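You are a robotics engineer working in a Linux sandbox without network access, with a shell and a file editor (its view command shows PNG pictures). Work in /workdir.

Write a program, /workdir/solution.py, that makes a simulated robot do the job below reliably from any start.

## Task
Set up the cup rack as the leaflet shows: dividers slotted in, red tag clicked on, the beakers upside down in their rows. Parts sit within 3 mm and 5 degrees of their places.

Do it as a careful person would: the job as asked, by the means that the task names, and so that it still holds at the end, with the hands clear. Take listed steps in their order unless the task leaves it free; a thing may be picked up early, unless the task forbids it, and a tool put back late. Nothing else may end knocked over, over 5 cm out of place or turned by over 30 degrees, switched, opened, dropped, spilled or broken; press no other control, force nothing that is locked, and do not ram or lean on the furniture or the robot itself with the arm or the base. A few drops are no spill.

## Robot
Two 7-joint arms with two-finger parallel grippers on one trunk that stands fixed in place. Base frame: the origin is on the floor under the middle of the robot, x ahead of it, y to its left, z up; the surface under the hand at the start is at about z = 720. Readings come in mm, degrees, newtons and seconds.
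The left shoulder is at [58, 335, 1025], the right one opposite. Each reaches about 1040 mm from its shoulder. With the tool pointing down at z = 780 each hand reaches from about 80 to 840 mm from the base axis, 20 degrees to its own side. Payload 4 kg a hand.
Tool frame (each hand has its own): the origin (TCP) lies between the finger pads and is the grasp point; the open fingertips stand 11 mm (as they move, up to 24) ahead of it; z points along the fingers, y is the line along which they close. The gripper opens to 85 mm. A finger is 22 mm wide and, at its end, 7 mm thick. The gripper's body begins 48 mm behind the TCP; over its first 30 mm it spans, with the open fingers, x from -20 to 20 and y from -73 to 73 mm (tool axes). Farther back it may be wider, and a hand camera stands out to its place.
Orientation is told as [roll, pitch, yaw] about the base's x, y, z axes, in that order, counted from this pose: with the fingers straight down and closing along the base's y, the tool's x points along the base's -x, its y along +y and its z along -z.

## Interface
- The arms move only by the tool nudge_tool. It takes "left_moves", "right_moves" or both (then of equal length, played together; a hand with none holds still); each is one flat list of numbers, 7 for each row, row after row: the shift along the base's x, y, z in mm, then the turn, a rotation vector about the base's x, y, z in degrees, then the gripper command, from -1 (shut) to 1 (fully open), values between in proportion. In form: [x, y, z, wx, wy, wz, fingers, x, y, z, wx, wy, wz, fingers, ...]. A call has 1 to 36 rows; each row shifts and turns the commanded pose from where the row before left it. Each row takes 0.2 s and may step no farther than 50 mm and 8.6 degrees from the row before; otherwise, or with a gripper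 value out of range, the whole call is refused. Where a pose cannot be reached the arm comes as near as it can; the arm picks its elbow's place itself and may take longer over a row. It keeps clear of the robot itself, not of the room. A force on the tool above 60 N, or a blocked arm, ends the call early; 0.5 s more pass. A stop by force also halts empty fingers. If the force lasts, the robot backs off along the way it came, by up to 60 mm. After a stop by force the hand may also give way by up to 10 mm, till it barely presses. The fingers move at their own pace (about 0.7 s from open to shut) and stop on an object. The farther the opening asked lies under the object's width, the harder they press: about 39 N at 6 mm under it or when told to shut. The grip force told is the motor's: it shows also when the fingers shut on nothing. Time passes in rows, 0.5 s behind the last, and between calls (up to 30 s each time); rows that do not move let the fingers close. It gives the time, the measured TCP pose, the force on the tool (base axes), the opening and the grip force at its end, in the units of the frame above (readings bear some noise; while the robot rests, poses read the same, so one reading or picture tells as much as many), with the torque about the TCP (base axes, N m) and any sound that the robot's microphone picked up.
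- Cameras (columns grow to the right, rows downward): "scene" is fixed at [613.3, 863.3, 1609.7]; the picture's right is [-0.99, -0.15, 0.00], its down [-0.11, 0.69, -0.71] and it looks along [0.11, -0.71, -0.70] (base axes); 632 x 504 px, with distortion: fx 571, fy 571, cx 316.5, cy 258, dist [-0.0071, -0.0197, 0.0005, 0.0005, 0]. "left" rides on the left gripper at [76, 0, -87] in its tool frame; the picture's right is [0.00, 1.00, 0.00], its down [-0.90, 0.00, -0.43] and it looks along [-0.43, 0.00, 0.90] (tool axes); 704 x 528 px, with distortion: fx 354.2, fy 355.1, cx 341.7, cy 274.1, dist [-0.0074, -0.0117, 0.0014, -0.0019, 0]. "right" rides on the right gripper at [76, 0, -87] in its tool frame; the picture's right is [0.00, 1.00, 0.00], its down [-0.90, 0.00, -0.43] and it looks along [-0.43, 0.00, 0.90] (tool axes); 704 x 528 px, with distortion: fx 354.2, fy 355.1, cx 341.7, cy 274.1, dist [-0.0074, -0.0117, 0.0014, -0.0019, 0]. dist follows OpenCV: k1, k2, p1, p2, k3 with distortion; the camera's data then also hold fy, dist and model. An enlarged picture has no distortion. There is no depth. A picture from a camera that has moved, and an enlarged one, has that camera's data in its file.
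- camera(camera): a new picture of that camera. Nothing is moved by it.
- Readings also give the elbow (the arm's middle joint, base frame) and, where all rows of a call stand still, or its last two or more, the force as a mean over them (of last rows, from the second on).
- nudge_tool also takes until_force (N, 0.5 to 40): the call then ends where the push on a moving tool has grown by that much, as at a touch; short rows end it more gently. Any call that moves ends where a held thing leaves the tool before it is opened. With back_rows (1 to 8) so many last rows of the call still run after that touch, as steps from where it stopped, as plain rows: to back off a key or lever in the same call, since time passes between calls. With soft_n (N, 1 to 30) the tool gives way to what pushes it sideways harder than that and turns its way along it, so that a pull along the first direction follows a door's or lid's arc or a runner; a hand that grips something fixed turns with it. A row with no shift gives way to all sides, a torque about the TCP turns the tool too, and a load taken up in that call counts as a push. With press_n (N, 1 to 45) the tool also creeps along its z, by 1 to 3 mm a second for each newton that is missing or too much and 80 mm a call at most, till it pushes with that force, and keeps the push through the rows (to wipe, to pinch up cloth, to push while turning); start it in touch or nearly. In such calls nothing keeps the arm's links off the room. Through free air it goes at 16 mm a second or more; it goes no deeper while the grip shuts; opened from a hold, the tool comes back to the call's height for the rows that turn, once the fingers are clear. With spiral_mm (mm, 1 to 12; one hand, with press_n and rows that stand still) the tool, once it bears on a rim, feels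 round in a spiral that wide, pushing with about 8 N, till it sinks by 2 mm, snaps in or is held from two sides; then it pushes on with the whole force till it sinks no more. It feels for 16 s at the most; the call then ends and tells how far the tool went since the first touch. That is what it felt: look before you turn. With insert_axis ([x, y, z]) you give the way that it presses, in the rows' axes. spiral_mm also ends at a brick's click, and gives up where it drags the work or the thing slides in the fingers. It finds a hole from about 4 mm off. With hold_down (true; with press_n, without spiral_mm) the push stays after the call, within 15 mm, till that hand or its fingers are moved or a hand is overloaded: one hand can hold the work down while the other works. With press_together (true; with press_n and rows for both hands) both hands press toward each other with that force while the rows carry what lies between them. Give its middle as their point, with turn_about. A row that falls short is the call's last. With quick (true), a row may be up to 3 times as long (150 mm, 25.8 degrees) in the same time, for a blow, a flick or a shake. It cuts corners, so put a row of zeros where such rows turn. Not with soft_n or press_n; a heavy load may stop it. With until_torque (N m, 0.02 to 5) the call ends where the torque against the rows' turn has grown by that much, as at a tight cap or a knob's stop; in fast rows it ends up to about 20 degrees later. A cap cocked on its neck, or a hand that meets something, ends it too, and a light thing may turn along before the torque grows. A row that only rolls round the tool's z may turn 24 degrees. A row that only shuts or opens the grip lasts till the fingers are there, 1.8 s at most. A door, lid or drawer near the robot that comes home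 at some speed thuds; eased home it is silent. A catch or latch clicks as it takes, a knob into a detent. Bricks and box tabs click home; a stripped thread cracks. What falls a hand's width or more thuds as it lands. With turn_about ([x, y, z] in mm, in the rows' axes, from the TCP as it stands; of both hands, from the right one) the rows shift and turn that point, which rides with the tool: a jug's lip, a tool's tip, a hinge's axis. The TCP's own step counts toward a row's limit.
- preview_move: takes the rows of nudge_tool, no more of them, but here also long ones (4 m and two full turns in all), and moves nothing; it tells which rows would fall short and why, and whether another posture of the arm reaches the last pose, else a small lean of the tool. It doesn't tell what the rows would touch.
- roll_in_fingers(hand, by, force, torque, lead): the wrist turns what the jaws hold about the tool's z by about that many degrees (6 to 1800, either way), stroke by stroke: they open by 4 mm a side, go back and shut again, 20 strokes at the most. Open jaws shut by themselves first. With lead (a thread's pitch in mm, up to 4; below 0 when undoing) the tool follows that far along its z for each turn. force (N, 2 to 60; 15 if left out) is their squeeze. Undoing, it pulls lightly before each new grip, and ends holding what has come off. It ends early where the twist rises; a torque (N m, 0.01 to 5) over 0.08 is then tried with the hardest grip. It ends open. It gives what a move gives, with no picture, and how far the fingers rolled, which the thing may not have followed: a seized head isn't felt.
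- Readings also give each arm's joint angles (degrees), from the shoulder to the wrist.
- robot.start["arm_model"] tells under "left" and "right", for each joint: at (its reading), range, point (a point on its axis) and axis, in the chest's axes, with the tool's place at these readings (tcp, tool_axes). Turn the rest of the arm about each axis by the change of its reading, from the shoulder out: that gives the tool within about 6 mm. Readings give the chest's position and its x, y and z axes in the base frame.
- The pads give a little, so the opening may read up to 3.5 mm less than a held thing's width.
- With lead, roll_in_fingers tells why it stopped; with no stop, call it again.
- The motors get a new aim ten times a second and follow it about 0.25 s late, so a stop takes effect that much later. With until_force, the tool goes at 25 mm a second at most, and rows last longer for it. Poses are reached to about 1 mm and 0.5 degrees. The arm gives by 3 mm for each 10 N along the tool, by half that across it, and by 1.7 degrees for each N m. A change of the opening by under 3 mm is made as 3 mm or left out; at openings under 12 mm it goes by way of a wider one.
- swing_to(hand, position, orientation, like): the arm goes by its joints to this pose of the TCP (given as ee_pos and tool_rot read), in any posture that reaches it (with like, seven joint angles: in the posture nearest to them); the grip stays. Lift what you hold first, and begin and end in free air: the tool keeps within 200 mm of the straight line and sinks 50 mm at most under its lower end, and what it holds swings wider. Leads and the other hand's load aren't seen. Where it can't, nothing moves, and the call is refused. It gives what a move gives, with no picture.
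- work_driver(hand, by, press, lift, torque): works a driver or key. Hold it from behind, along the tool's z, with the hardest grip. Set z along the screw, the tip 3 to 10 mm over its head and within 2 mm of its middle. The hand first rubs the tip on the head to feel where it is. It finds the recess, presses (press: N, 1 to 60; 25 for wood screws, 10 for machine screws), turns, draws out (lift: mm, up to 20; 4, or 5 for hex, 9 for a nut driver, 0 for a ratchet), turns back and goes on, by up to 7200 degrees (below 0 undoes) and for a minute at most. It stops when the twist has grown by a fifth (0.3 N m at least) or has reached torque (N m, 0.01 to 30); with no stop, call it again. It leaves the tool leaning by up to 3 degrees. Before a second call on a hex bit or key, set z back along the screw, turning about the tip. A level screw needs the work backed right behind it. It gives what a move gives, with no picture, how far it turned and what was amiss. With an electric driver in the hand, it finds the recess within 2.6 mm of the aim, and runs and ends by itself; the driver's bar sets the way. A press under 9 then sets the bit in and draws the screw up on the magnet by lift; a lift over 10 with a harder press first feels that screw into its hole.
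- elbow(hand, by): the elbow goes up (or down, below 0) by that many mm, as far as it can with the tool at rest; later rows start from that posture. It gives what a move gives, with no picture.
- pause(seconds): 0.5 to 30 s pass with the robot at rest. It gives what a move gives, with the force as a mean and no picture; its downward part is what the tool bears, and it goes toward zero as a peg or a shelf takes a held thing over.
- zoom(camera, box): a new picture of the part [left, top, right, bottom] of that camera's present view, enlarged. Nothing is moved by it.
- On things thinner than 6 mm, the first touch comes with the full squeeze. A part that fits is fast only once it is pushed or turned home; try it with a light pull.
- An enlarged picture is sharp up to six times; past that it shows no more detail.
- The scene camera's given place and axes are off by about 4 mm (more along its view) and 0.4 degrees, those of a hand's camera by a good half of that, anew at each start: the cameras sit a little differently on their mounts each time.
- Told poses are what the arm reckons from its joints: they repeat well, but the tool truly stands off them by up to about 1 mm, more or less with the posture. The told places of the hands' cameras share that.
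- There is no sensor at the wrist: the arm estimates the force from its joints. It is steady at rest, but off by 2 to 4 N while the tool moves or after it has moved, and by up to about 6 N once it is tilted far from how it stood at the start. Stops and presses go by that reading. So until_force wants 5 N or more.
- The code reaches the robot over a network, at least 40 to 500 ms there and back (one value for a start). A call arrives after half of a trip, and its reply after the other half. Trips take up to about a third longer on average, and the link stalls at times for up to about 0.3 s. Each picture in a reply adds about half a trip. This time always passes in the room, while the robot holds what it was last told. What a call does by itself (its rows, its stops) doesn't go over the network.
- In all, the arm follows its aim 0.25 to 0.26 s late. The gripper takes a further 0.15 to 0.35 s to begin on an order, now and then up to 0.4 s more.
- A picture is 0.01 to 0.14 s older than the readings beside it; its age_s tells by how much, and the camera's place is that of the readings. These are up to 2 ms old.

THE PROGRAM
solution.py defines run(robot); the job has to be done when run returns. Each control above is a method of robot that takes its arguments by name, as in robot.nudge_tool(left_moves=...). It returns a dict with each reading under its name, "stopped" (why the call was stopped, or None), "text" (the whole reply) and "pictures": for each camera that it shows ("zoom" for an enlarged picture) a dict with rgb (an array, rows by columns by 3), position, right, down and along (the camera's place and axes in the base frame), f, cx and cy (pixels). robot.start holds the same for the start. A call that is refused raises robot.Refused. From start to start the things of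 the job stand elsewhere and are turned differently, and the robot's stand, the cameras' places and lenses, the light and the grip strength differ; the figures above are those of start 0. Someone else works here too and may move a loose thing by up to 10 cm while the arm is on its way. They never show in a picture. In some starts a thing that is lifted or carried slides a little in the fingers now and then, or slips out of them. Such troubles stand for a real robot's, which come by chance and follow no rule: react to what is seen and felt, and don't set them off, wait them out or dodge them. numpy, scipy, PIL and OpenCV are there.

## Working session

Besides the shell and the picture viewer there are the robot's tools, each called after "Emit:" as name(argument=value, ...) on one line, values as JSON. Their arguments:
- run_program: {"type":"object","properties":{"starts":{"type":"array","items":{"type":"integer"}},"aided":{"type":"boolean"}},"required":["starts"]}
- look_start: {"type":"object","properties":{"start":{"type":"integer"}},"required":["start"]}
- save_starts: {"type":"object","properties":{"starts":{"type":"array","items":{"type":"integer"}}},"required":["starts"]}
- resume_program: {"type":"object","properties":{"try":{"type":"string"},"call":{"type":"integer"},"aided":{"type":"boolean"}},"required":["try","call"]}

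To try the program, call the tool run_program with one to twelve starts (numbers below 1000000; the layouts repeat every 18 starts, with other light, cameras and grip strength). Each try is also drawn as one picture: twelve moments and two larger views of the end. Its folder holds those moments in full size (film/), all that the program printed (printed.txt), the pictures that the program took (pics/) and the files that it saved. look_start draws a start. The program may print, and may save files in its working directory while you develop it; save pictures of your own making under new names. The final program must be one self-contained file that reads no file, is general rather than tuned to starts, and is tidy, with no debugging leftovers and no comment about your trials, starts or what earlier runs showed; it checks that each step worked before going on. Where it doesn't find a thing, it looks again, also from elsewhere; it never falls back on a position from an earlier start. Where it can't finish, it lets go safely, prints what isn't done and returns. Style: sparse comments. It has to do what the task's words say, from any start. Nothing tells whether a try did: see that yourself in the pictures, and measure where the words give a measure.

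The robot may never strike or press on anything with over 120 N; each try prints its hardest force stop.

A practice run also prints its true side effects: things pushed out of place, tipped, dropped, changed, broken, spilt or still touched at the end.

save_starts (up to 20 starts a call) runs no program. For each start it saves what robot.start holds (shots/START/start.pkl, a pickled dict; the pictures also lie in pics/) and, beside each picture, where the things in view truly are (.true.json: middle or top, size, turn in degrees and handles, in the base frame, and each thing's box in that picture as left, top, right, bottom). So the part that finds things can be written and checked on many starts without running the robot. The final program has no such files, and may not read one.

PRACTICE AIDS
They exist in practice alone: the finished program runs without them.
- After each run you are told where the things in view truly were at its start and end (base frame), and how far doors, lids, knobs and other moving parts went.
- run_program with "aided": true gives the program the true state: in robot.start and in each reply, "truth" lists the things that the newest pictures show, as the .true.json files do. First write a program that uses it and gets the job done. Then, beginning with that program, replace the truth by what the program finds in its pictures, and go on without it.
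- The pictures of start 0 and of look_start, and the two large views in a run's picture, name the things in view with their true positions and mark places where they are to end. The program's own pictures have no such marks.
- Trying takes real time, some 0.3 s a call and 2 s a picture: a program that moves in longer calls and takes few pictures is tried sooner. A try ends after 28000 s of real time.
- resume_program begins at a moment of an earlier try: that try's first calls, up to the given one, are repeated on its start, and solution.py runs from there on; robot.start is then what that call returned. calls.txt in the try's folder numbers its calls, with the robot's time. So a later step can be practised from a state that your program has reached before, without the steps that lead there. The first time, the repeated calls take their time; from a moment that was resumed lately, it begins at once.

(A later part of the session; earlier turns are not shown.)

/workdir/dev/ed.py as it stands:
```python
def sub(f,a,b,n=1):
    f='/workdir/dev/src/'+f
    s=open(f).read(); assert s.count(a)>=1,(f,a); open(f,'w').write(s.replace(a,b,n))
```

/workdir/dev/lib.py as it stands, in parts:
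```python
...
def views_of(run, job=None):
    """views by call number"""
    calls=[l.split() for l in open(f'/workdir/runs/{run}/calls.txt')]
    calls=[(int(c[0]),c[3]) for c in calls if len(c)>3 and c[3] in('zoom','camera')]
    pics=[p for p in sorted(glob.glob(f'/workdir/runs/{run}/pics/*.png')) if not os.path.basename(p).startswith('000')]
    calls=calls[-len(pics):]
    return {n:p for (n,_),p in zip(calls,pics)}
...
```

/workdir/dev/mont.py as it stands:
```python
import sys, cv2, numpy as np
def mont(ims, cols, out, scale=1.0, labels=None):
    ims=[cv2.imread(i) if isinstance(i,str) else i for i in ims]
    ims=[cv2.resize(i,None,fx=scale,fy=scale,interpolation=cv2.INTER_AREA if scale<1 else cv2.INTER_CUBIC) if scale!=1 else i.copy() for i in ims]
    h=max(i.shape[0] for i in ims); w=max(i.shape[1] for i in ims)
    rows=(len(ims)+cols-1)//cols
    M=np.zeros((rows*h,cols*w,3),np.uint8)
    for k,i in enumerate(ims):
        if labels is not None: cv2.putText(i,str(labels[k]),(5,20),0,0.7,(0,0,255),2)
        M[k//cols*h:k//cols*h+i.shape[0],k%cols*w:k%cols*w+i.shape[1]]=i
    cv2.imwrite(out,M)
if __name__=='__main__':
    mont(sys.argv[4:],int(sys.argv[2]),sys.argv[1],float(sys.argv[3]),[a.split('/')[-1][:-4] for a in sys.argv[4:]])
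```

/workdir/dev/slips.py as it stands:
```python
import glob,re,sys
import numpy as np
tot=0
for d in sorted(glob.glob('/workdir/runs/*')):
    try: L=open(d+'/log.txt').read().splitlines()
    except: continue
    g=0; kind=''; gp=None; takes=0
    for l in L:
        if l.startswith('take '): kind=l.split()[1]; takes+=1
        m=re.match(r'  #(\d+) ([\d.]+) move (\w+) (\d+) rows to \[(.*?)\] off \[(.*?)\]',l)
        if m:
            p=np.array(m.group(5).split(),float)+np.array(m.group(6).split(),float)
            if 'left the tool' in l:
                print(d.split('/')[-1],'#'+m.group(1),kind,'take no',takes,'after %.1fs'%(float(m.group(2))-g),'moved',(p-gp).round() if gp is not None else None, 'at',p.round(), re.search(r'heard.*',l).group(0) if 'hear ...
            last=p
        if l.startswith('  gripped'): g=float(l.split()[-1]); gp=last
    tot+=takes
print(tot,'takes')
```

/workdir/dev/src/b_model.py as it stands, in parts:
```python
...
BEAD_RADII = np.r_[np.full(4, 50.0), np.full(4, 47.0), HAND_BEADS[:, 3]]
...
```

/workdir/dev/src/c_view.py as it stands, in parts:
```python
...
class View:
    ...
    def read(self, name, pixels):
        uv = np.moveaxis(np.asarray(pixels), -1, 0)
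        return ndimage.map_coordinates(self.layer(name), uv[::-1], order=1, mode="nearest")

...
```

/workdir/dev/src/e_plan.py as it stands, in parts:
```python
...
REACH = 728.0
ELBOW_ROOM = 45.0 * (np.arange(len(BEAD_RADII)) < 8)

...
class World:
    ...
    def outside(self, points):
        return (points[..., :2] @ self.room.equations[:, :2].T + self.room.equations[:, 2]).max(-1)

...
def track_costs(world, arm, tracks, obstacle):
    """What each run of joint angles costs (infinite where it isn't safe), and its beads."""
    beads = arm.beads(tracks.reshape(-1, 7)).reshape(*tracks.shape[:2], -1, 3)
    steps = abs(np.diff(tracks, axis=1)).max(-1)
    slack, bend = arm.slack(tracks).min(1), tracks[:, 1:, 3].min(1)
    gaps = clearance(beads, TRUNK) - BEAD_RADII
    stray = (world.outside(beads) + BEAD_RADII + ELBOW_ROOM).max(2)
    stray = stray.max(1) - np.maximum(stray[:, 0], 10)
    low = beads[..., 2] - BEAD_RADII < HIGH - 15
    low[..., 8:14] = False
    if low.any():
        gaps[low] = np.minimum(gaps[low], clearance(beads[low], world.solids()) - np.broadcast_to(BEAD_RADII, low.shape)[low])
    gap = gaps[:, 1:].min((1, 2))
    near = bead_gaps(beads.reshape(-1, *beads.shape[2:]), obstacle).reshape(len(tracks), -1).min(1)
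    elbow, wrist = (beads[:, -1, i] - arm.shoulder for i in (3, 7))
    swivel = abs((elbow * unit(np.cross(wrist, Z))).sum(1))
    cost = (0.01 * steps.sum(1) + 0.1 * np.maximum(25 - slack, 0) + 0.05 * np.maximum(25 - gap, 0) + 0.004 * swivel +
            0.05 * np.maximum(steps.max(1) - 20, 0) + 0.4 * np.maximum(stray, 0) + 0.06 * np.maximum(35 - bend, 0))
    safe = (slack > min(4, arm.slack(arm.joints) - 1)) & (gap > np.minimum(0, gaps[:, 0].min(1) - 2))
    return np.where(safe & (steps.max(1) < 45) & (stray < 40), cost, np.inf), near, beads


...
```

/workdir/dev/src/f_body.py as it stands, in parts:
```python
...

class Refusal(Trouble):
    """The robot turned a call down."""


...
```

```bash
cd /workdir && cat dev/lib.py dev/ed.py dev/rep.py dev/rep2.py; python3 dev/slips.py | tail -50; ls runs | tail -20
```

```text
import glob,json,pickle,sys,os,time
for f in sorted(glob.glob('/workdir/dev/src/*.py')): exec(compile(open(f).read(),f,'exec'))
sys.path.insert(0,'/workdir/dev')
from mont import mont
from base import load
def yaw(P): return round(float(heading(P[:3,0])),2)
def draw(view,items,im=None,s=1):
    if im is None:
        im=np.ascontiguousarray(view.rgb[...,::-1]).astype(np.uint8)
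        if s!=1: im=cv2.resize(im,None,fx=s,fy=s,interpolation=cv2.INTER_CUBIC)
    for pts,c in items:
        for u,v in (view.project(pts)+0.5)*s-0.5:
            if abs(u)<5000 and abs(v)<5000: cv2.circle(im,(int(u*16),int(v*16)),10,c,-1,cv2.LINE_AA,4)
    return im
def part_pts(view,p):
    e=ring_edges(p.kind) if p.kind in ROWS else outline(view,p.kind,p.pose)
    return apply(p.pose,e.points)
def offline(path, joints=None):
    d=pickle.load(open(path,'rb'))
    class R:
        start=d['start']
        class Refused(Exception): pass
    b=(globals().get('Job') or Survey)(R)
    w=b.world
    w.rack,w.tray=d['rack'],d['tray']; w.loose=[Part(k,p) for k,p in d['loose']]; w.room=ConvexHull(d['room'])
    for a,q in zip(b.arms,joints or d['joints']): setq(a,q)
    return b
def setq(a,q):
    a.joints=np.array(q,float); a.pose=a.aim=a.chain(a.joints[None])[0][0]
def why(b,ways):
    for arm in b.arms:
        own=[w for w in ways if w.arm is arm and in_reach(arm,w.poses)]
        if not own: continue
        tried,tr,reached=led(arm,own)
        o=b.other(arm)
        c,near,beads=track_costs(b.world,arm,tr,o.beads(o.joints))
        for k,w in enumerate(tried):
            print(arm.side,w.poses[0][:3,3].round(),k%2,'reach',reached[k],'cost %.1f'%c[k],'near %.0f'%near[k],'slack %.0f'%arm.slack(tr[k]).min(),'room %.0f'%(-b.world.outside(beads[k])+15-BEAD_RADII).min(),'trunk %.0f'%(TRUNK[0].distance(beads[k])-BEAD_RADII).min(),'step %.0f'%abs(np.diff(tr[k],axis=0)).max(),tr[k,-1].round())
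exec(open('/workdir/dev/x_dbg.py').read().split('def checkpoint')[0])
def state(run,i=-1):
    return _rich(pickle.load(open(sorted(glob.glob(f'/workdir/runs/{run}/state_*.pkl'))[i],'rb')))
def desc(w):
    e=lambda p: Rotation.from_matrix(p[:3,:3]@np.diag([1.,-1,-1])).as_euler('ZYX',degrees=True)[:2].round()
    return w and f"{w.arm.side[0]} c{w.cost:.1f} {e(w.poses[1])}->{e(w.poses[-1])} at {w.poses[-1][:3,3].round()}{' SWING' if w.posture is not None else ''}"
log=print
import re
def joints_at(job,run,call):
    for l in open(f'/workdir/runs/{run}/log.txt'):
        if l.startswith('  #') and 'q [' in l:
            if int(l[3:].split()[0])>call: break
            setq(job.arms['right' in l[:30]],[float(x) for x in re.search(r'q \[(.*?)\]',l).group(1).split()])
def views_of(run, job=None):
    """views by call number"""
    calls=[l.split() for l in open(f'/workdir/runs/{run}/calls.txt')]
    calls=[(int(c[0]),c[3]) for c in calls if len(c)>3 and c[3] in('zoom','camera')]
    pics=[p for p in sorted(glob.glob(f'/workdir/runs/{run}/pics/*.png')) if not os.path.basename(p).startswith('000')]
    calls=calls[-len(pics):]
    return {n:p for (n,_),p in zip(calls,pics)}
def try_study(job,kind,place,views,out=None):
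    it=iter(views); job.close_look=lambda *a: next(it,None)
    p=job.study(kind,np.array(place,float)); print('  =>',p and (p.kind,show(p.pose),p.stray))
    if out and p:
        fs=[]
        for i,v in enumerate(views):
            cv2.imwrite(f'/tmp/s{i}.png',draw(v,[(apply(p.pose,outline(v,p.kind,p.pose).points),(0,255,255))])); fs.append(f'/tmp/s{i}.png')
        os.system(f'python3 /workdir/dev/mont.py {out} {min(len(fs),3)} 0.8 '+' '.join(fs))
    return p
def ckpt(run,name): return _rich(pickle.load(open(f'/workdir/runs/{run}/{name}.pkl','rb')))
def true_view(job,path):
    """a saved picture with the camera error and jaws of the arm that took it"""
    pic=load(path); v=View(pic); log_=open(os.path.dirname(path)+'/../calls.txt').read()
    best=None
    for arm in job.arms:
        lens=frame(arm.lens.eye); lens[:3,:3]=arm.lens.axes
        cam=frame(v.eye); cam[:3,:3]=v.axes
        tool=cam@inverse(lens)
        if best is None or SIDE_OF.get(path)==arm.side: best=(arm,tool)
    arm,tool=best
    return View(pic,tool[:3,:3]@arm.camera_error,jaw_solids(tool,85) if 'zoom' not in path else [])
SIDE_OF={}
def run_views(run,job,ns):
    V=views_of(run); side={}; last='left'
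    for l in open(f'/workdir/runs/{run}/log.txt'):
        if l.startswith('  #'): side[int(l[3:].split()[0])+1]=l.split()[3]
    for n in ns: SIDE_OF[V[n]]=side.get(n,'left')
    return [true_view(job,V[n]) for n in ns]
def sub(f,a,b,n=1):
    f='/workdir/dev/src/'+f
    s=open(f).read(); assert s.count(a)>=1,(f,a); open(f,'w').write(s.replace(a,b,n))
import sys,glob,re
for d in sorted(sum([glob.glob(f'/workdir/runs/{a}*') for a in sys.argv[1:]],[])):
    L=open(d+'/log.txt').read().splitlines()
    print('==',d.split('/')[-1], [l for l in L if l.startswith('  #')][-1][:14])
    offs=[]; g=0
    for i,l in enumerate(L):
        if l.startswith('seated'):
            v=eval(re.search(r'\[.*?\]',l).group(0)); sh=float(l[-4:])
            n=l.split(' [')[0][7:]
            offs.append(f"{n.split()[0][0]}{n.split()[1][0] if 'beaker' not in n else ''}{(v[0]**2+v[1]**2)**.5:.1f}"+(f"/z{v[2]:.1f}" if 'beaker' not in n else '')+(f"({sh})" if sh<0.8 else ''))
        if l.startswith('  gripped'): g=float(l.split()[-1])
        if 'left the tool' in l and l.startswith('  #'): print('    slip after',round(float(l.split()[1])-g,1),'s')
        if 'it sank and bears' in l: offs.append('SPIRAL'); continue
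        if l.startswith(('TROUBLE','TRUE')) and 'left the tool' not in l or l.startswith('  #') and 'left the tool' in l or ('heard' in l and 'snap' not in l) or (l.startswith('  #') and 'stopped' in l and 'as much as was asked' not in l):
            print('   ',re.sub(r'q \[.*?\]','',l)[:200])
        if l.startswith('  held'):
            v=eval(re.search(r'\[.*?\]',l).group(0)); r=eval(re.findall(r'\[.*?\]',l)[1])
            if max(map(abs,v))>3.5 or max(map(abs,r))>3 or float(l.split("share")[1][:5])<0.75: print('   ',l)
    print('   ',' '.join(offs))
    p=open(d+'/printed.txt').read()
    if 'Traceback' in p: print('   ',p.strip().splitlines()[-3:])
import sys,glob,re
for d in sorted(sum([glob.glob(f'/workdir/runs/{a}*') for a in sys.argv[1:]],[])):
    L=open(d+'/log.txt').read().splitlines()
    print('==',d.split('/')[-1], [l for l in L if l.startswith('  #')][-1][:14])
    n=0; on=False
    rnd=lambda s: re.sub(r'(-?\d+)\.\d+',r'\1',s).replace(', ',',').replace(' ypr ','')
    for l in L:
        if l.startswith('  #'): n=int(l[3:].split()[0])
        if l.startswith('DROP'): print(f'  #{n}',rnd(l.split(' ypr')[0])); on=True
        elif l.startswith('TROUBLE') and 'artificial' not in l: print(f'    #{n} !',l.split(': ',1)[1][:90].replace('hand did not arrive','')); on=True
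        elif on and l.startswith('found'): print('     ',rnd(l.split(' mouth')[0]))
        elif on and l.startswith('drag'): print('      drag',rnd(l[l.rindex('['):]))
        elif on and l.startswith('hand over'): print('      hand over')
        elif on and l.startswith('seated'): print('      OK',l[7:].split(' [')[0]); on=False
    p=open(d+'/printed.txt').read()
    if 'Traceback' in p: print('   ',p.strip().splitlines()[-3:])
012_start5 #152 green take no 10 after 250.5s moved None at [ 821. -188.  891.] 
016_start5 #61 long take no 2 after 145.8s moved None at [670. 372. 803.] 
018_start0 #157 tag take no 8 after 254.9s moved None at [558.  57. 876.] heard: thud
018_start0 #308 green take no 17 after 471.8s moved None at [720.  64. 860.] 
018_start5 #101 short take no 5 after 158.8s moved None at [744. 291. 801.] 
019_start4 #54 short take no 3 after 1.5s moved [ 0.  1. 14.] at [756. 250. 795.] 
019_start4 #90 short take no 5 after 3.4s moved [ -6. -31.  59.] at [750. 219. 837.] 
019_start4 #155 tag take no 8 after 5.2s moved [-11. -88.  89.] at [588. 238. 845.] heard: thud
019_start6 #308 white take no 17 after 2.7s moved [ 1. 19. 70.] at [ 611. -224.  870.] 
020_start12 #76 short take no 4 after 4.4s moved [ -17. -170.   60.] at [728.  66. 838.] 
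020_start15 #17 long take no 1 after 5.5s moved [-192. -268.   60.] at [ 602. -471.  838.] 
020_start25 #18 long take no 1 after 5.7s moved [-196. -263.   60.] at [ 615. -463.  837.] 
022_start21 #77 short take no 4 after 3.7s moved [ -19. -139.   58.] at [739. 110. 838.] 
022_start21 #113 short take no 6 after 1.6s moved [ 1.  0. 15.] at [735. 167. 788.] 
025_start0 #197 brown take no 9 after 3.9s moved [-12. 140.  89.] at [ 812. -191.  886.] 
025_start3 #43 long take no 2 after 16.8s moved [-4.  1. 13.] at [716. 331. 792.] 
026_start7 #111 green take no 5 after 1.9s moved [-0.  0. 32.] at [ 463. -469.  832.] 
027_start7 #37 green take no 2 after 4.3s moved [103. 148.  58.] at [ 492. -539.  860.] 
027_start7 #62 green take no 4 after 3.2s moved [10. 14. 58.] at [ 485. -551.  861.] 
028_start42 #181 brown take no 9 after 3.2s moved [ 0.  2. 91.] at [ 821. -396.  886.] 
028_start42 #497 white take no 25 after 4.7s moved [ -1.  -1. 138.] at [ 609. -186.  902.] 
028_start44 #51 long take no 2 after 49.3s moved [-122. -298.  239.] at [ 660.  -23. 1030.] heard: thud
028_start45 #383 brown take no 17 after 3.1s moved [13. 50. 90.] at [ 698. -430.  889.] heard: thud
028_start45 #429 green take no 20 after 2.5s moved [-4. 19. 87.] at [ 756. -388.  890.] 
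028_start46 #477 white take no 24 after 7.5s moved [-0.  1. 60.] at [ 613. -477.  860.] 
921 takes
024_start2
024_start3
024_start4
024_start5
024_start6
024_start7
025_start0
025_start1
025_start2
025_start3
025_start4
025_start7
026_start7
027_start7
028_start41
028_start42
028_start44
028_start45
028_start46
028_start51
```

```bash
cd /workdir && ls runs/028_start41 | grep -v fit_ | tr '\n' ' '; grep -n -v "^  #\|rack \[" runs/028_start41/log.txt | sed -n '/white/,$p' | cut -c1-220 | head -120
```

```text
calls.txt film film.png log.txt pics printed.txt solution.py state_010.pkl state_046.pkl state_067.pkl state_088.pkl state_127.pkl state_148.pkl state_179.pkl state_195.pkl state_212.pkl state_303.pkl state_319.pkl state_353.pkl state_394.pkl state_411.pkl state_427.pkl state_490.pkl state_507.pkl state_681.pkl trouble_019.pkl trouble_097.pkl trouble_221.pkl trouble_239.pkl trouble_362.pkl trouble_437.pkl trouble_528.pkl trouble_580.pkl trouble_618.pkl trouble_681.pkl trouble_722.pkl trouble_739.pkl trouble_744.pkl trouble_749.pkl trouble_755.pkl trouble_761.pkl trouble_767.pkl trouble_772.pkl trouble_778.pkl trouble_784.pkl trouble_790.pkl trouble_796.pkl trouble_801.pkl 5:noted [('brown', 690, -364, 763), ('brown', 693, -290, 765), ('brown', 695, -217, 764), ('brown', 836, -369, 762), ('green', 765, -292, 764), ('green', 767, -219, 764), ('green', 837, -295, 764), ('green', 840, -221, 7
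7:  tray [727.37, -291.83, 720.0] ypr [178.35, 0.0, 0.0] [726.36, -292.57, 719.83] ypr [178.36, 0.0, 0.0] 0.7966101694915254
8:noted [('brown', 689, -364, 764), ('brown', 692, -291, 763), ('brown', 694, -217, 763), ('brown', 835, -369, 761), ('green', 764, -293, 762), ('green', 766, -219, 762), ('green', 837, -295, 763), ('green', 839, -222, 7
10:  divider shares [np.float64(0.94), np.float64(0.97), np.float64(0.98), np.float64(0.98), np.float64(0.94)]
11:  tray [719.04, 292.97, 720.0] ypr [179.71, 0.0, 0.0] [718.11, 290.01, 719.15] ypr [179.59, 0.0, 0.0] 0.9112426035502958
12:noted [('long', 719, 334, 747), ('long', 718, 372, 747), ('short', 754, 253, 747), ('short', 755, 294, 747), ('short', 754, 213, 747)]
15:CHECKPOINT 10
17:take long left cost 7.2 [718.44, 372.4, 746.84] ypr [-0.35, -0.0, 0.0] -> [718.41, 371.46, 746.88] ypr [-0.2, -0.0, 0.0] share 1.00 hold [-79.35, 0.0, 29.2] ypr [0.0, -25.0, 180.0] 3
21:  gripped at 28.5
24:DROP back long divider 0.08175527265571936 [717.66, 371.15, 765.14] ypr [-0.25, 0.1, -0.09]
27:TROUBLE back long divider: artificial drop
28:CHECKPOINT 19
35:  divider shares [np.float64(0.83), np.float64(0.98), np.float64(0.95), np.float64(0.97), np.float64(0.99)]
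36:noted [('long', 718, 334, 747), ('long', 717, 372, 747), ('short', 754, 213, 747), ('short', 754, 253, 747), ('short', 754, 294, 747)]
37:  divider shares []
38:noted []
40:take long left cost 5.7 [716.55, 372.21, 746.71] ypr [-0.31, -0.0, 0.0] -> [716.34, 371.03, 746.75] ypr [-0.37, -0.0, 0.0] share 1.00 hold [-44.85, 0.0, 29.2] ypr [0.0, -25.0, 180.0] 3
44:  gripped at 53.5
47:  side view (array([598.7,  34.3, 875.9]), np.float64(4.7)) now True 12.1
51:  held [1.32, 0.37, 0.69] ypr [0.57, 0.28, 0.63] share 0.99 views 2
52:  notches 4.3 -1.0
56:  height 0.9655430795743314
64:seated back long divider [0.09, 0.14, -0.29] ypr [-0.05, -0.13, 0.69] share 0.66
65:CHECKPOINT 46
68:take long left cost 5.7 [717.91, 334.24, 746.97] ypr [-0.22, 0.0, 0.0] -> [717.62, 333.39, 747.01] ypr [-0.22, 0.0, 0.0] share 1.00 hold [-6.34, 0.0, 30.67] ypr [0.0, -15.0, 180.0] 3
72:  gripped at 99.8
75:  side view (array([525.3, -25.7, 876.1]), np.float64(4.9)) now False 11.5
79:  held [0.54, -0.49, -0.23] ypr [0.24, -0.12, 0.06] share 0.91 views 2
80:  notches 0.3 -1.3
84:  height 0.45125346838608493
92:seated front long divider [0.08, 0.69, 0.41] ypr [0.0, -0.07, 0.56] share 0.77
93:CHECKPOINT 67
96:take short left cost 4.6 [753.76, 213.11, 746.84] ypr [-0.12, -0.0, -0.0] -> [753.88, 212.68, 746.89] ypr [-0.11, -0.0, -0.0] share 1.00 hold [-10.35, 0.0, 29.2] ypr [0.0, -25.0, 180.0] 3
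100:  gripped at 146.7
103:  side view (array([ 557.2, -250.8, 1080.8]), np.float64(6.5)) now False 4.3
107:  held [0.52, -0.84, 0.22] ypr [0.38, 0.16, 0.06] share 0.98 views 2
108:  notches 0.0 -0.3
112:  height -0.11799234159082062
120:seated right short divider [-0.07, 0.22, 0.21] ypr [0.14, -0.13, 0.25] share 0.90
121:CHECKPOINT 88
123:take short left cost 2.1 [753.85, 253.11, 747.07] ypr [-0.19, -0.0, -0.0] -> [753.96, 252.27, 747.3] ypr [-0.1, 0.0, 0.0] share 1.00 hold [-6.34, 0.0, 30.67] ypr [0.0, -15.0, 180.0] 3
127:  gripped at 182.6
130:DROP middle short divider 1.4716009343434249 [748.56, 189.23, 807.0] ypr [-0.07, -0.0, 0.1]
133:TROUBLE middle short divider: artificial drop
134:CHECKPOINT 97
141:  divider shares [np.float64(0.94), np.float64(0.99)]
142:noted [('short', 754, 293, 747)]
143:  divider shares [np.float64(0.84), np.float64(0.94), np.float64(0.81)]
144:noted []
146:  study short [746.97, 188.47, 747.7] ypr [0.75, -4.2, -178.74] votes [0.42, 0.61] [51.6 62. ] eye [ 801.4  256.9 1007. ]
148:  study short [752.11, 188.58, 750.2] ypr [-0.17, -0.34, 1.19] votes [0.33, 0.59] [40.4 59.5] eye [ 616.8  112.7 1008.7]
149:     [747.86, 188.61, 746.88] ypr [-0.05, -0.01, 0.38] ['0.99 0.8', '0.99 -0.8']
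150:found short [747.86, 188.61, 746.15] ypr [-0.05, -0.0, 0.0]  mouth 89.05985133010752
152:take short left cost 2.1 [747.86, 188.61, 746.15] ypr [-0.05, -0.0, 0.0] -> [748.37, 188.77, 746.24] ypr [-0.01, 0.0, 0.0] share 0.99 hold [-6.34, 0.0, 30.67] ypr [0.0, -15.0, 180.0] 3
156:  gripped at 221.7
159:  side view (array([ 631.4, -174.8,  994.4]), np.float64(5.6)) now True 5.5
162:  held [-0.42, -0.86, 2.71] ypr [0.33, -0.03, 0.23] share 0.98 views 2
163:  notches 1.5 -0.3
167:  height 1.8352910283629171
175:seated middle short divider [-0.17, 0.0, 0.85] ypr [0.06, -0.2, 0.36] share 0.88
176:CHECKPOINT 127
178:take short left cost 2.0 [754.06, 292.85, 747.05] ypr [-0.2, -0.0, 0.0] -> [753.83, 292.38, 747.28] ypr [-0.13, 0.0, 0.0] share 1.00 hold [-6.34, 0.0, 30.67] ypr [0.0, -15.0, 180.0] 3
184:  gripped at 255.8
187:  side view (array([650.3, -96.7, 876.3]), np.float64(5.1)) now True 5.1
191:  held [0.31, 0.02, -0.53] ypr [0.17, -0.1, 0.29] share 0.96 views 2
192:  notches 2.0 -0.4
195:  height 1.304385126501984
203:seated left short divider [-0.04, -0.05, 0.63] ypr [0.09, -0.18, 0.6] share 0.88
204:CHECKPOINT 148
206:  study tag [571.1, 58.56, 728.87] ypr [100.38, -8.15, 99.33] votes [1.06] [16.] eye [631.   26.1 980.6]
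208:  study tag [570.38, 59.65, 725.75] ypr [99.26, 1.31, -88.16] votes [1.05] [15.7] eye [573.  307.5 975.3]
209:     [569.9, 58.47, 721.99] ypr [99.33, 0.33, -89.4] ['1.00 -0.2', '1.00 -2.7', '1.00 -3.1', '1.00 -3.1']
210:found tag [569.9, 58.47, 726.0] ypr [-80.67, -0.0, 90.0]  mouth 9.332163668638861
211:effort 6.970920726571286
214:take tag left cost 7.0 [569.9, 58.47, 726.0] ypr [-80.67, -0.0, 90.0] -> [570.8, 59.26, 726.31] ypr [-79.99, -0.0, 90.0] share 1.00 hold [-0.0, 20.7, 14.88] ypr [90.0, 48.0, 180.0] 30
218:  gripped at 308.4
221:  side view (array([ 515.1, -274.7, 1018.3]), np.float64(11.0)) now False 8.9
225:  held [-0.51, 0.49, -0.42] ypr [-0.1, 0.02, -0.43] share 0.85 views 2
228:  height 0.9494506960511444
243:seated red tag [0.16, -0.16, 1.45] ypr [-0.81, -0.42, 0.33] share 1.00
244:CHECKPOINT 179
246:take brown right cost 3.8 [834.93, -368.91, 761.5] ypr [0.0, 0.0, -0.0] -> [834.87, -368.83, 761.89] ypr [0.0, 0.0, -0.0] share 0.99 hold [-11.57, 0.0, 34.52] ypr [0.0, -32.0, 180.0] 47
250:  gripped at 360.1
254:  held [0.46, 0.68, -0.75] ypr [0.0, -0.0, -0.0] share 0.98 views 1
263:seated brown beaker 1 [-0.16, 0.81, 0.55] ypr [-0.0, -0.0, -0.0] share 0.97
264:CHECKPOINT 195
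266:take brown right cost 2.9 [693.66, -217.24, 762.62] ypr [0.0, 0.0, 0.0] -> [692.97, -216.96, 762.4] ypr [0.0, -0.0, 0.0] share 0.97 hold [-8.18, 0.0, 36.24] ypr [0.0, -22.0, 180.0] 47
270:  gripped at 388.9
274:  held [0.53, 1.65, -0.05] ypr [0.0, 0.0, -0.0] share 0.96 views 1
284:seated brown beaker 2 [1.54, 0.67, 0.73] ypr [-0.0, -0.0, -0.0] share 0.95
285:CHECKPOINT 212
287:take brown right cost 2.9 [691.52, -290.85, 762.58] ypr [0.0, -0.0, 0.0] -> [690.77, -290.96, 761.95] ypr [0.0, -0.0, 0.0] share 0.97 hold [-8.18, 0.0, 36.24] ypr [0.0, -22.0, 180.0] 47
291:  gripped at 417.4
294:DROP brown beaker 3 1.1094127491541417 [697.15, -276.2, 843.25] ypr [1.58, 0.0, 0.19]
297:TROUBLE brown beaker 3: artificial drop
298:CHECKPOINT 221
305:noted [('brown', 690, -364, 764), ('green', 764, -292, 763), ('green', 766, -219, 763), ('green', 837, -294, 763), ('green', 839, -221, 763), ('white', 616, -362, 760), ('white', 618, -288, 759), ('white', 620, -214,
306:noted [('green', 764, -293, 762), ('green', 766, -218, 764), ('green', 837, -294, 763), ('green', 839, -221, 762)]
308:  study brown [673.94, -217.84, 750.1] ypr [10.84, 57.05, -87.1] votes [1.02] [28.6] eye [ 677.4 -172.7  985.1]
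310:  study brown [673.96, -216.86, 752.75] ypr [8.26, 82.47, -88.11] votes [0.89] [24.9] eye [793.4 -15.4 980.6]
311:     [673.21, -216.57, 754.0] ypr [12.29, 75.87, -85.02] ['0.81 4.3', '0.56 0.5']
313:  study brown [673.05, -216.03, 756.27] ypr [15.17, -44.24, -97.15] votes [0.82] [23.1] eye [ 807.  -217.8  988.6]
314:     [672.41, -216.02, 753.91] ypr [6.57, -40.17, -88.53] ['0.87 5.9', '0.59 0.9']
315:found brown [672.41, -216.02, 754.44] ypr [6.57, -40.17, -88.53] stray mouth -82.48780361976918
317:take brown right cost 8.3 [672.41, -216.02, 754.44] ypr [6.57, -40.17, -88.53] -> [670.06, -214.78, 754.15] ypr [6.11, -40.17, -88.53] share 0.82 hold [15.88, -18.89, -32.66] ypr [130.18, -88.88, 180.0] 55.1752804270
321:TROUBLE brown beaker 3: the fingers did not close on it
322:CHECKPOINT 239
328:noted [('brown', 690, -365, 764), ('green', 764, -293, 763), ('green', 766, -220, 763), ('green', 837, -295, 763), ('green', 839, -222, 763), ('white', 616, -363, 760), ('white', 618, -289, 759), ('white', 620, -215,
329:noted [('green', 769, -220, 764), ('white', 622, -218, 761)]
331:  study brown [673.46, -216.36, 754.46] ypr [-176.09, -37.36, 93.89] votes [1.03] [28.9] eye [ 702.3 -191.6  984.7]
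334:  study brown [673.02, -218.5, 751.88] ypr [99.63, 85.93, 1.99] votes [0.92] [25.8] eye [790.2 -19.4 982.3]
335:     [673.09, -215.88, 754.27] ypr [29.27, 85.92, -68.06] ['0.86 4.5', '0.56 0.6']
337:  study brown [671.73, -215.26, 753.72] ypr [10.62, 33.66, -84.66] votes [0.92] [25.6] eye [ 670.  -354.8  989.1]
338:     [672.37, -215.08, 752.66] ypr [8.56, 36.23, -88.44] ['0.94 5.9', '0.57 0.5']
339:found brown [672.37, -215.08, 754.47] ypr [8.56, 36.23, -88.44] stray mouth -82.36275113067254
341:take brown right cost 16.7 [672.37, -215.08, 754.47] ypr [8.56, 36.23, -88.44] -> [671.39, -214.46, 754.4] ypr [7.94, 36.23, -88.44] share 0.87 hold [-14.5, -19.78, 41.69] ypr [-126.24, 73.74, -180.0] 43.614608028337
345:  gripped at 532.0
349:hand over [658.4, -12.22, 945.66] ypr [142.82, 57.66, -146.91] [-2.27, -3.93, -37.36] ypr [60.0, 12.0, -0.0]
352:  in the air [2.06, 1.56, 0.95] ypr [-0.56, -0.42, 2.13] 0.9264705882352942
361:hand over [658.4, -12.22, 969.37] ypr [164.01, 10.1, -93.28] [8.18, -8.18, 34.52] ypr [135.0, -32.0, 180.0]
```

```bash
cd /workdir && cat runs/02*/log.txt | grep "^TROUBLE" | sed 's/^[^:]*: //' | sed 's/[0-9]\+/N/g' | sort | uniq -c | sort -rn; grep -n -v "rack \[" runs/028_start41/log.txt | sed -n '/DROP white/,/CHECKPOINT 528/p' | grep -v " move " | cut -c1-200 | head -70
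```

```text
     82 artificial drop
     45 no arm can get at it
     16 no arm can bring it there
     14 the fingers did not close on it
     13 it was not found
     13 it does not go in
     12 the right hand did not arrive (stopped in row N (right hand): the held thing left the tool; the commanded pose is now the measured one)
     12 the right hand did not arrive (out of reach)
     12 it had to be drawn into the open first
     11 the right hand did not arrive (stopped in row N (right hand): the force on the tool passed its limit at N N (the readings are from after the stop); the commanded pose is now the measured one)
     11 it is no longer where it was
      5 the tag was not found
      5 the left hand did not arrive (out of reach)
      5 it is not where it was taken to be
      4 the right hand did not arrive (stopped in row N (right hand): the arm was blocked (upper arm on something outside); the commanded pose is now the measured one)
      3 the left hand did not arrive (stopped in row N (left hand): the held thing left the tool; the commanded pose is now the measured one)
      3 it is not to be seen in its place
      2 it had to be freed first
      1 the rack is no longer where it was
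      1 the left hand did not arrive (stopped in row N (left hand): the force on the tool changed by as much as was asked; the commanded pose now lies on the row's line, as far along as the tool got)
      1 it is not in the fingers as it should be
565:DROP white beaker 1 2.1507427607610867 [703.07, -105.26, 852.15] ypr [25.54, 0.4, -0.29]
568:TROUBLE white beaker 1: artificial drop
569:CHECKPOINT 437
576:noted [('white', 617, -364, 760), ('white', 619, -289, 759), ('white', 621, -215, 759)]
577:noted [('white', 619, -287, 763), ('white', 620, -216, 759)]
579:  study white [725.69, 19.17, 764.69] ypr [64.45, -4.81, 0.24] votes [0.27] [7.7] eye [694.4 -20.4 992. ]
581:  study white [808.44, -38.63, 852.06] ypr [2.48, 55.07, -83.67] votes [0.14] [4.] eye [618.  211.4 982.4]
583:  study white [807.59, 16.85, 842.75] ypr [141.88, 5.08, -177.91] votes [0.75] [21.] eye [694.3  51.8 992.1]
585:  study white [725.42, 19.71, 763.08] ypr [26.78, -1.84, 1.84] votes [0.16] [4.4] eye [806.8 -66.2 988.9]
587:  study white [649.07, -68.76, 830.7] ypr [-55.0, 6.71, 23.35] votes [0.45] [12.5] eye [ 696.7 -138.3  992.4]
589:  study white [647.64, -50.38, 810.95] ypr [71.13, -1.39, -19.05] votes [0.28] [7.8] eye [574.5 -23.3 984.3]
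590:     [647.49, -52.28, 816.99] ypr [74.41, -13.9, 150.34] ['0.59 1.2', '0.45 -0.7']
592:  study white [726.59, -49.28, 763.0] ypr [-55.26, -0.3, 0.68] votes [0.16] [4.4] eye [738.1 102.8 983.4]
595:take white right cost 4.3 [617.19, -363.52, 759.86] ypr [0.0, -0.0, 0.0] -> [616.39, -362.9, 761.56] ypr [0.0, -0.0, 0.0] share 1.00 hold [-4.54, 0.0, 37.36] ypr [0.0, -12.0, 180.0] 47
599:  gripped at 1001.0
603:  held [0.48, 1.71, 0.75] ypr [-0.0, -0.0, -0.0] share 1.00 views 1
613:seated white beaker 1 [0.69, 1.97, 0.41] ypr [-0.0, -0.0, -0.0] share 0.92
615:take white right cost 3.5 [657.96, 87.83, 762.58] ypr [-90.0, -0.03, 0.21] -> [658.07, 87.79, 763.27] ypr [-90.0, -0.03, 0.21] share 0.92 hold [3.21, -3.21, 37.36] ypr [135.0, -12.0, 180.0] 47
619:  gripped at 1029.8
623:  held [-1.58, -1.99, 0.32] ypr [-0.0, -0.0, 0.0] share 1.00 views 1
630:seated white beaker 1 [-0.41, -0.34, 0.36] ypr [-0.0, -0.0, -0.0] share 0.94
631:CHECKPOINT 490
633:take white right cost 3.1 [619.05, -286.83, 763.09] ypr [0.0, -0.0, 0.0] -> [618.44, -289.27, 761.44] ypr [0.0, -0.0, 0.0] share 1.00 hold [-4.54, 0.0, 37.36] ypr [0.0, -12.0, 180.0] 47
637:  gripped at 1052.0
641:  held [-0.05, 0.46, 0.25] ypr [-0.0, -0.0, -0.0] share 1.00 views 1
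651:seated white beaker 2 [1.05, 0.75, 0.39] ypr [-0.0, -0.0, -0.0] share 0.96
652:CHECKPOINT 507
654:take white right cost 2.5 [619.77, -215.53, 759.13] ypr [0.0, -0.0, 0.0] -> [619.68, -215.67, 761.18] ypr [0.0, -0.0, 0.0] share 1.00 hold [-4.38, -1.17, 37.36] ypr [15.0, -12.0, 180.0] 47
658:  gripped at 1081.5
662:  held [9.63, 3.6, -5.21] ypr [0.0, 0.0, 0.0] share 1.00 views 1
666:  side view (array([581.3, 114. , 857.4]), np.float64(7.6)) now False 6.4
670:  lean ['36:0.85', '31:0.74', '14:0.77', '14:0.65', '7:0.65', '3:0.65', '16:0.46', '17:0.47', '23:0.37']
672:  side view (array([581.6, 115.2, 877.7]), np.float64(6.3)) now True 4.3
675:  lean ['22:0.88', '22:0.88', '22:0.87', '13:0.55', '3:0.54', '8:0.44', '12:0.49', '20:0.39', '28:0.35']
677:  side view (array([582.4, 115.3, 877.9]), np.float64(5.8)) now True 4.0
680:  lean ['15:0.37', '7:0.60', '4:0.69', '0:0.89', '0:0.90', '11:0.55', '11:0.60', '20:0.52', '30:0.37']
681:  held [-0.39, 0.43, -0.13] ypr [0.0, -0.0, 0.0] share 0.97 views 1
683:TROUBLE white beaker 3: the right hand did not arrive (out of reach)
684:CHECKPOINT 528
928:DROP white beaker 4 0.9385126387354648 [656.02, -350.49, 819.08] ypr [17.73, -0.07, -0.12]
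931:TROUBLE white beaker 4: artificial drop
932:CHECKPOINT 722
939:noted []
940:noted []
942:  study white [640.43, -517.13, 758.74] ypr [29.95, 38.05, 175.51] votes [0.53] [14.9] eye [ 551.8 -360.7  987. ]
945:  study white [634.39, -496.85, 787.53] ypr [-166.37, 27.39, 33.96] votes [0.61] [17.1] eye [ 753.6 -317.8  990.2]
946:     [638.1, -495.08, 787.37] ypr [-155.41, 21.8, -150.17] ['0.52 0.4', '0.34 -2.3']
948:  study white [637.71, -495.5, 787.38] ypr [-149.3, 17.73, -150.63] votes [0.63] [17.6] eye [ 678.4 -467.3  989.6]
949:     [642.5, -500.77, 778.71] ypr [-140.6, 13.1, -145.54] ['0.52 -0.4', '0.36 -5.7']
951:  study white [635.66, -513.03, 758.77] ypr [170.31, 75.93, -5.04] votes [0.61] [17.1] eye [ 635.9 -379.8  989.6]
952:     [638.35, -520.27, 746.07] ypr [31.78, 84.8, -153.01] ['1.00 9.9', '0.53 0.3']
953:found white [638.35, -520.27, 746.07] ypr [31.78, 84.8, -153.01] stray mouth 4.693629926011107
955:TROUBLE white beaker 4: the right hand did not arrive (out of reach)
956:CHECKPOINT 739
960:noted []
961:noted []
963:TROUBLE white beaker 4: the right hand did not arrive (stopped in row 8 (right hand): the force on the tool passed its limit at 60 N (the readings are from after the stop); the commanded pose is n
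964:CHECKPOINT 744
968:noted []
969:noted []
971:TROUBLE white beaker 4: the right hand did not arrive (stopped in row 8 (right hand): the force on the tool passed its limit at 82 N (the readings are from after the stop); the commanded pose is n
972:CHECKPOINT 749
977:noted []
978:noted []
980:TROUBLE white beaker 4: the right hand did not arrive (stopped in row 8 (right hand): the force on the tool passed its limit at 84 N (the readings are from after the stop); the commanded pose is n
981:CHECKPOINT 755
986:noted []
987:noted []
989:TROUBLE white beaker 4: the right hand did not arrive (stopped in row 8 (right hand): the force on the tool passed its limit at 70 N (the readings are from after the stop); the commanded pose is n
990:CHECKPOINT 761
```

```bash
cd /workdir && cp -r dev/src dev/src_028 && python3 - <<'E'
exec(open('dev/ed.py').read())
sub('e_plan.py','''    stray = (world.outside(beads) + BEAD_RADII + ELBOW_ROOM).max(2)
    stray = stray.max(1) - np.maximum(stray[:, 0], 10)
''','''    beyond = world.outside(beads) + BEAD_RADII
    links, hand = beyond[..., :8].max(2) + ELBOW_ROOM, beyond[..., 8:].max(2)
    stray = np.maximum(*[d.max(1) - np.maximum(d[:, 0], 10) for d in (links, hand)])
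''')
sub('e_plan.py','''    return np.where(safe & (steps.max(1) < 45) & (stray < 40), cost, np.inf), near, beads''','''    inside = (stray < 40) & (hand.max(1) < np.maximum(hand[:, 0] + 3, 48))
    return np.where(safe & inside & (steps.max(1) < 45), cost, np.inf), near, beads''')
sub('e_plan.py','''ELBOW_ROOM = 45.0 * (np.arange(len(BEAD_RADII)) < 8)''','''ELBOW_ROOM = 45.0''')
sub('e_plan.py','''class Refusal(Trouble):''','''class Collision(Trouble):
    """An arm met something hard."""


class Refusal(Trouble):''') if False else None
E
grep -n "class Absence" dev/src/*; cat runs/02*/log.txt | grep -o "the force on the tool passed its limit[^(]*\|the arm was blocked[^)]*)" | sed 's/[0-9]\+/N/' | sort | uniq -c; grep -l "arm was blocked" runs/02*/log.txt
```

```text
dev/src/f_body.py:13:class Absence(Trouble):
      9 the arm was blocked (upper arm on something outside)
     22 the force on the tool passed its limit at N N 
runs/020_start17/log.txt
runs/025_start0/log.txt
```

```bash
cd /workdir && cat > /tmp/w1.py <<'E'
exec(open('/workdir/dev/lib.py').read())
V=views_of('028_start41')
print([n for n in V if 437<n<470])
mont_files=[V[n] for n in V if 437<n<470]
os.system('python3 dev/mont.py /tmp/m.png 4 0.6 '+' '.join(mont_files))
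E
python3 /tmp/w1.py
```

```text
[442, 444, 446, 448, 450, 452, 454, 456, 458, 461, 467]
```

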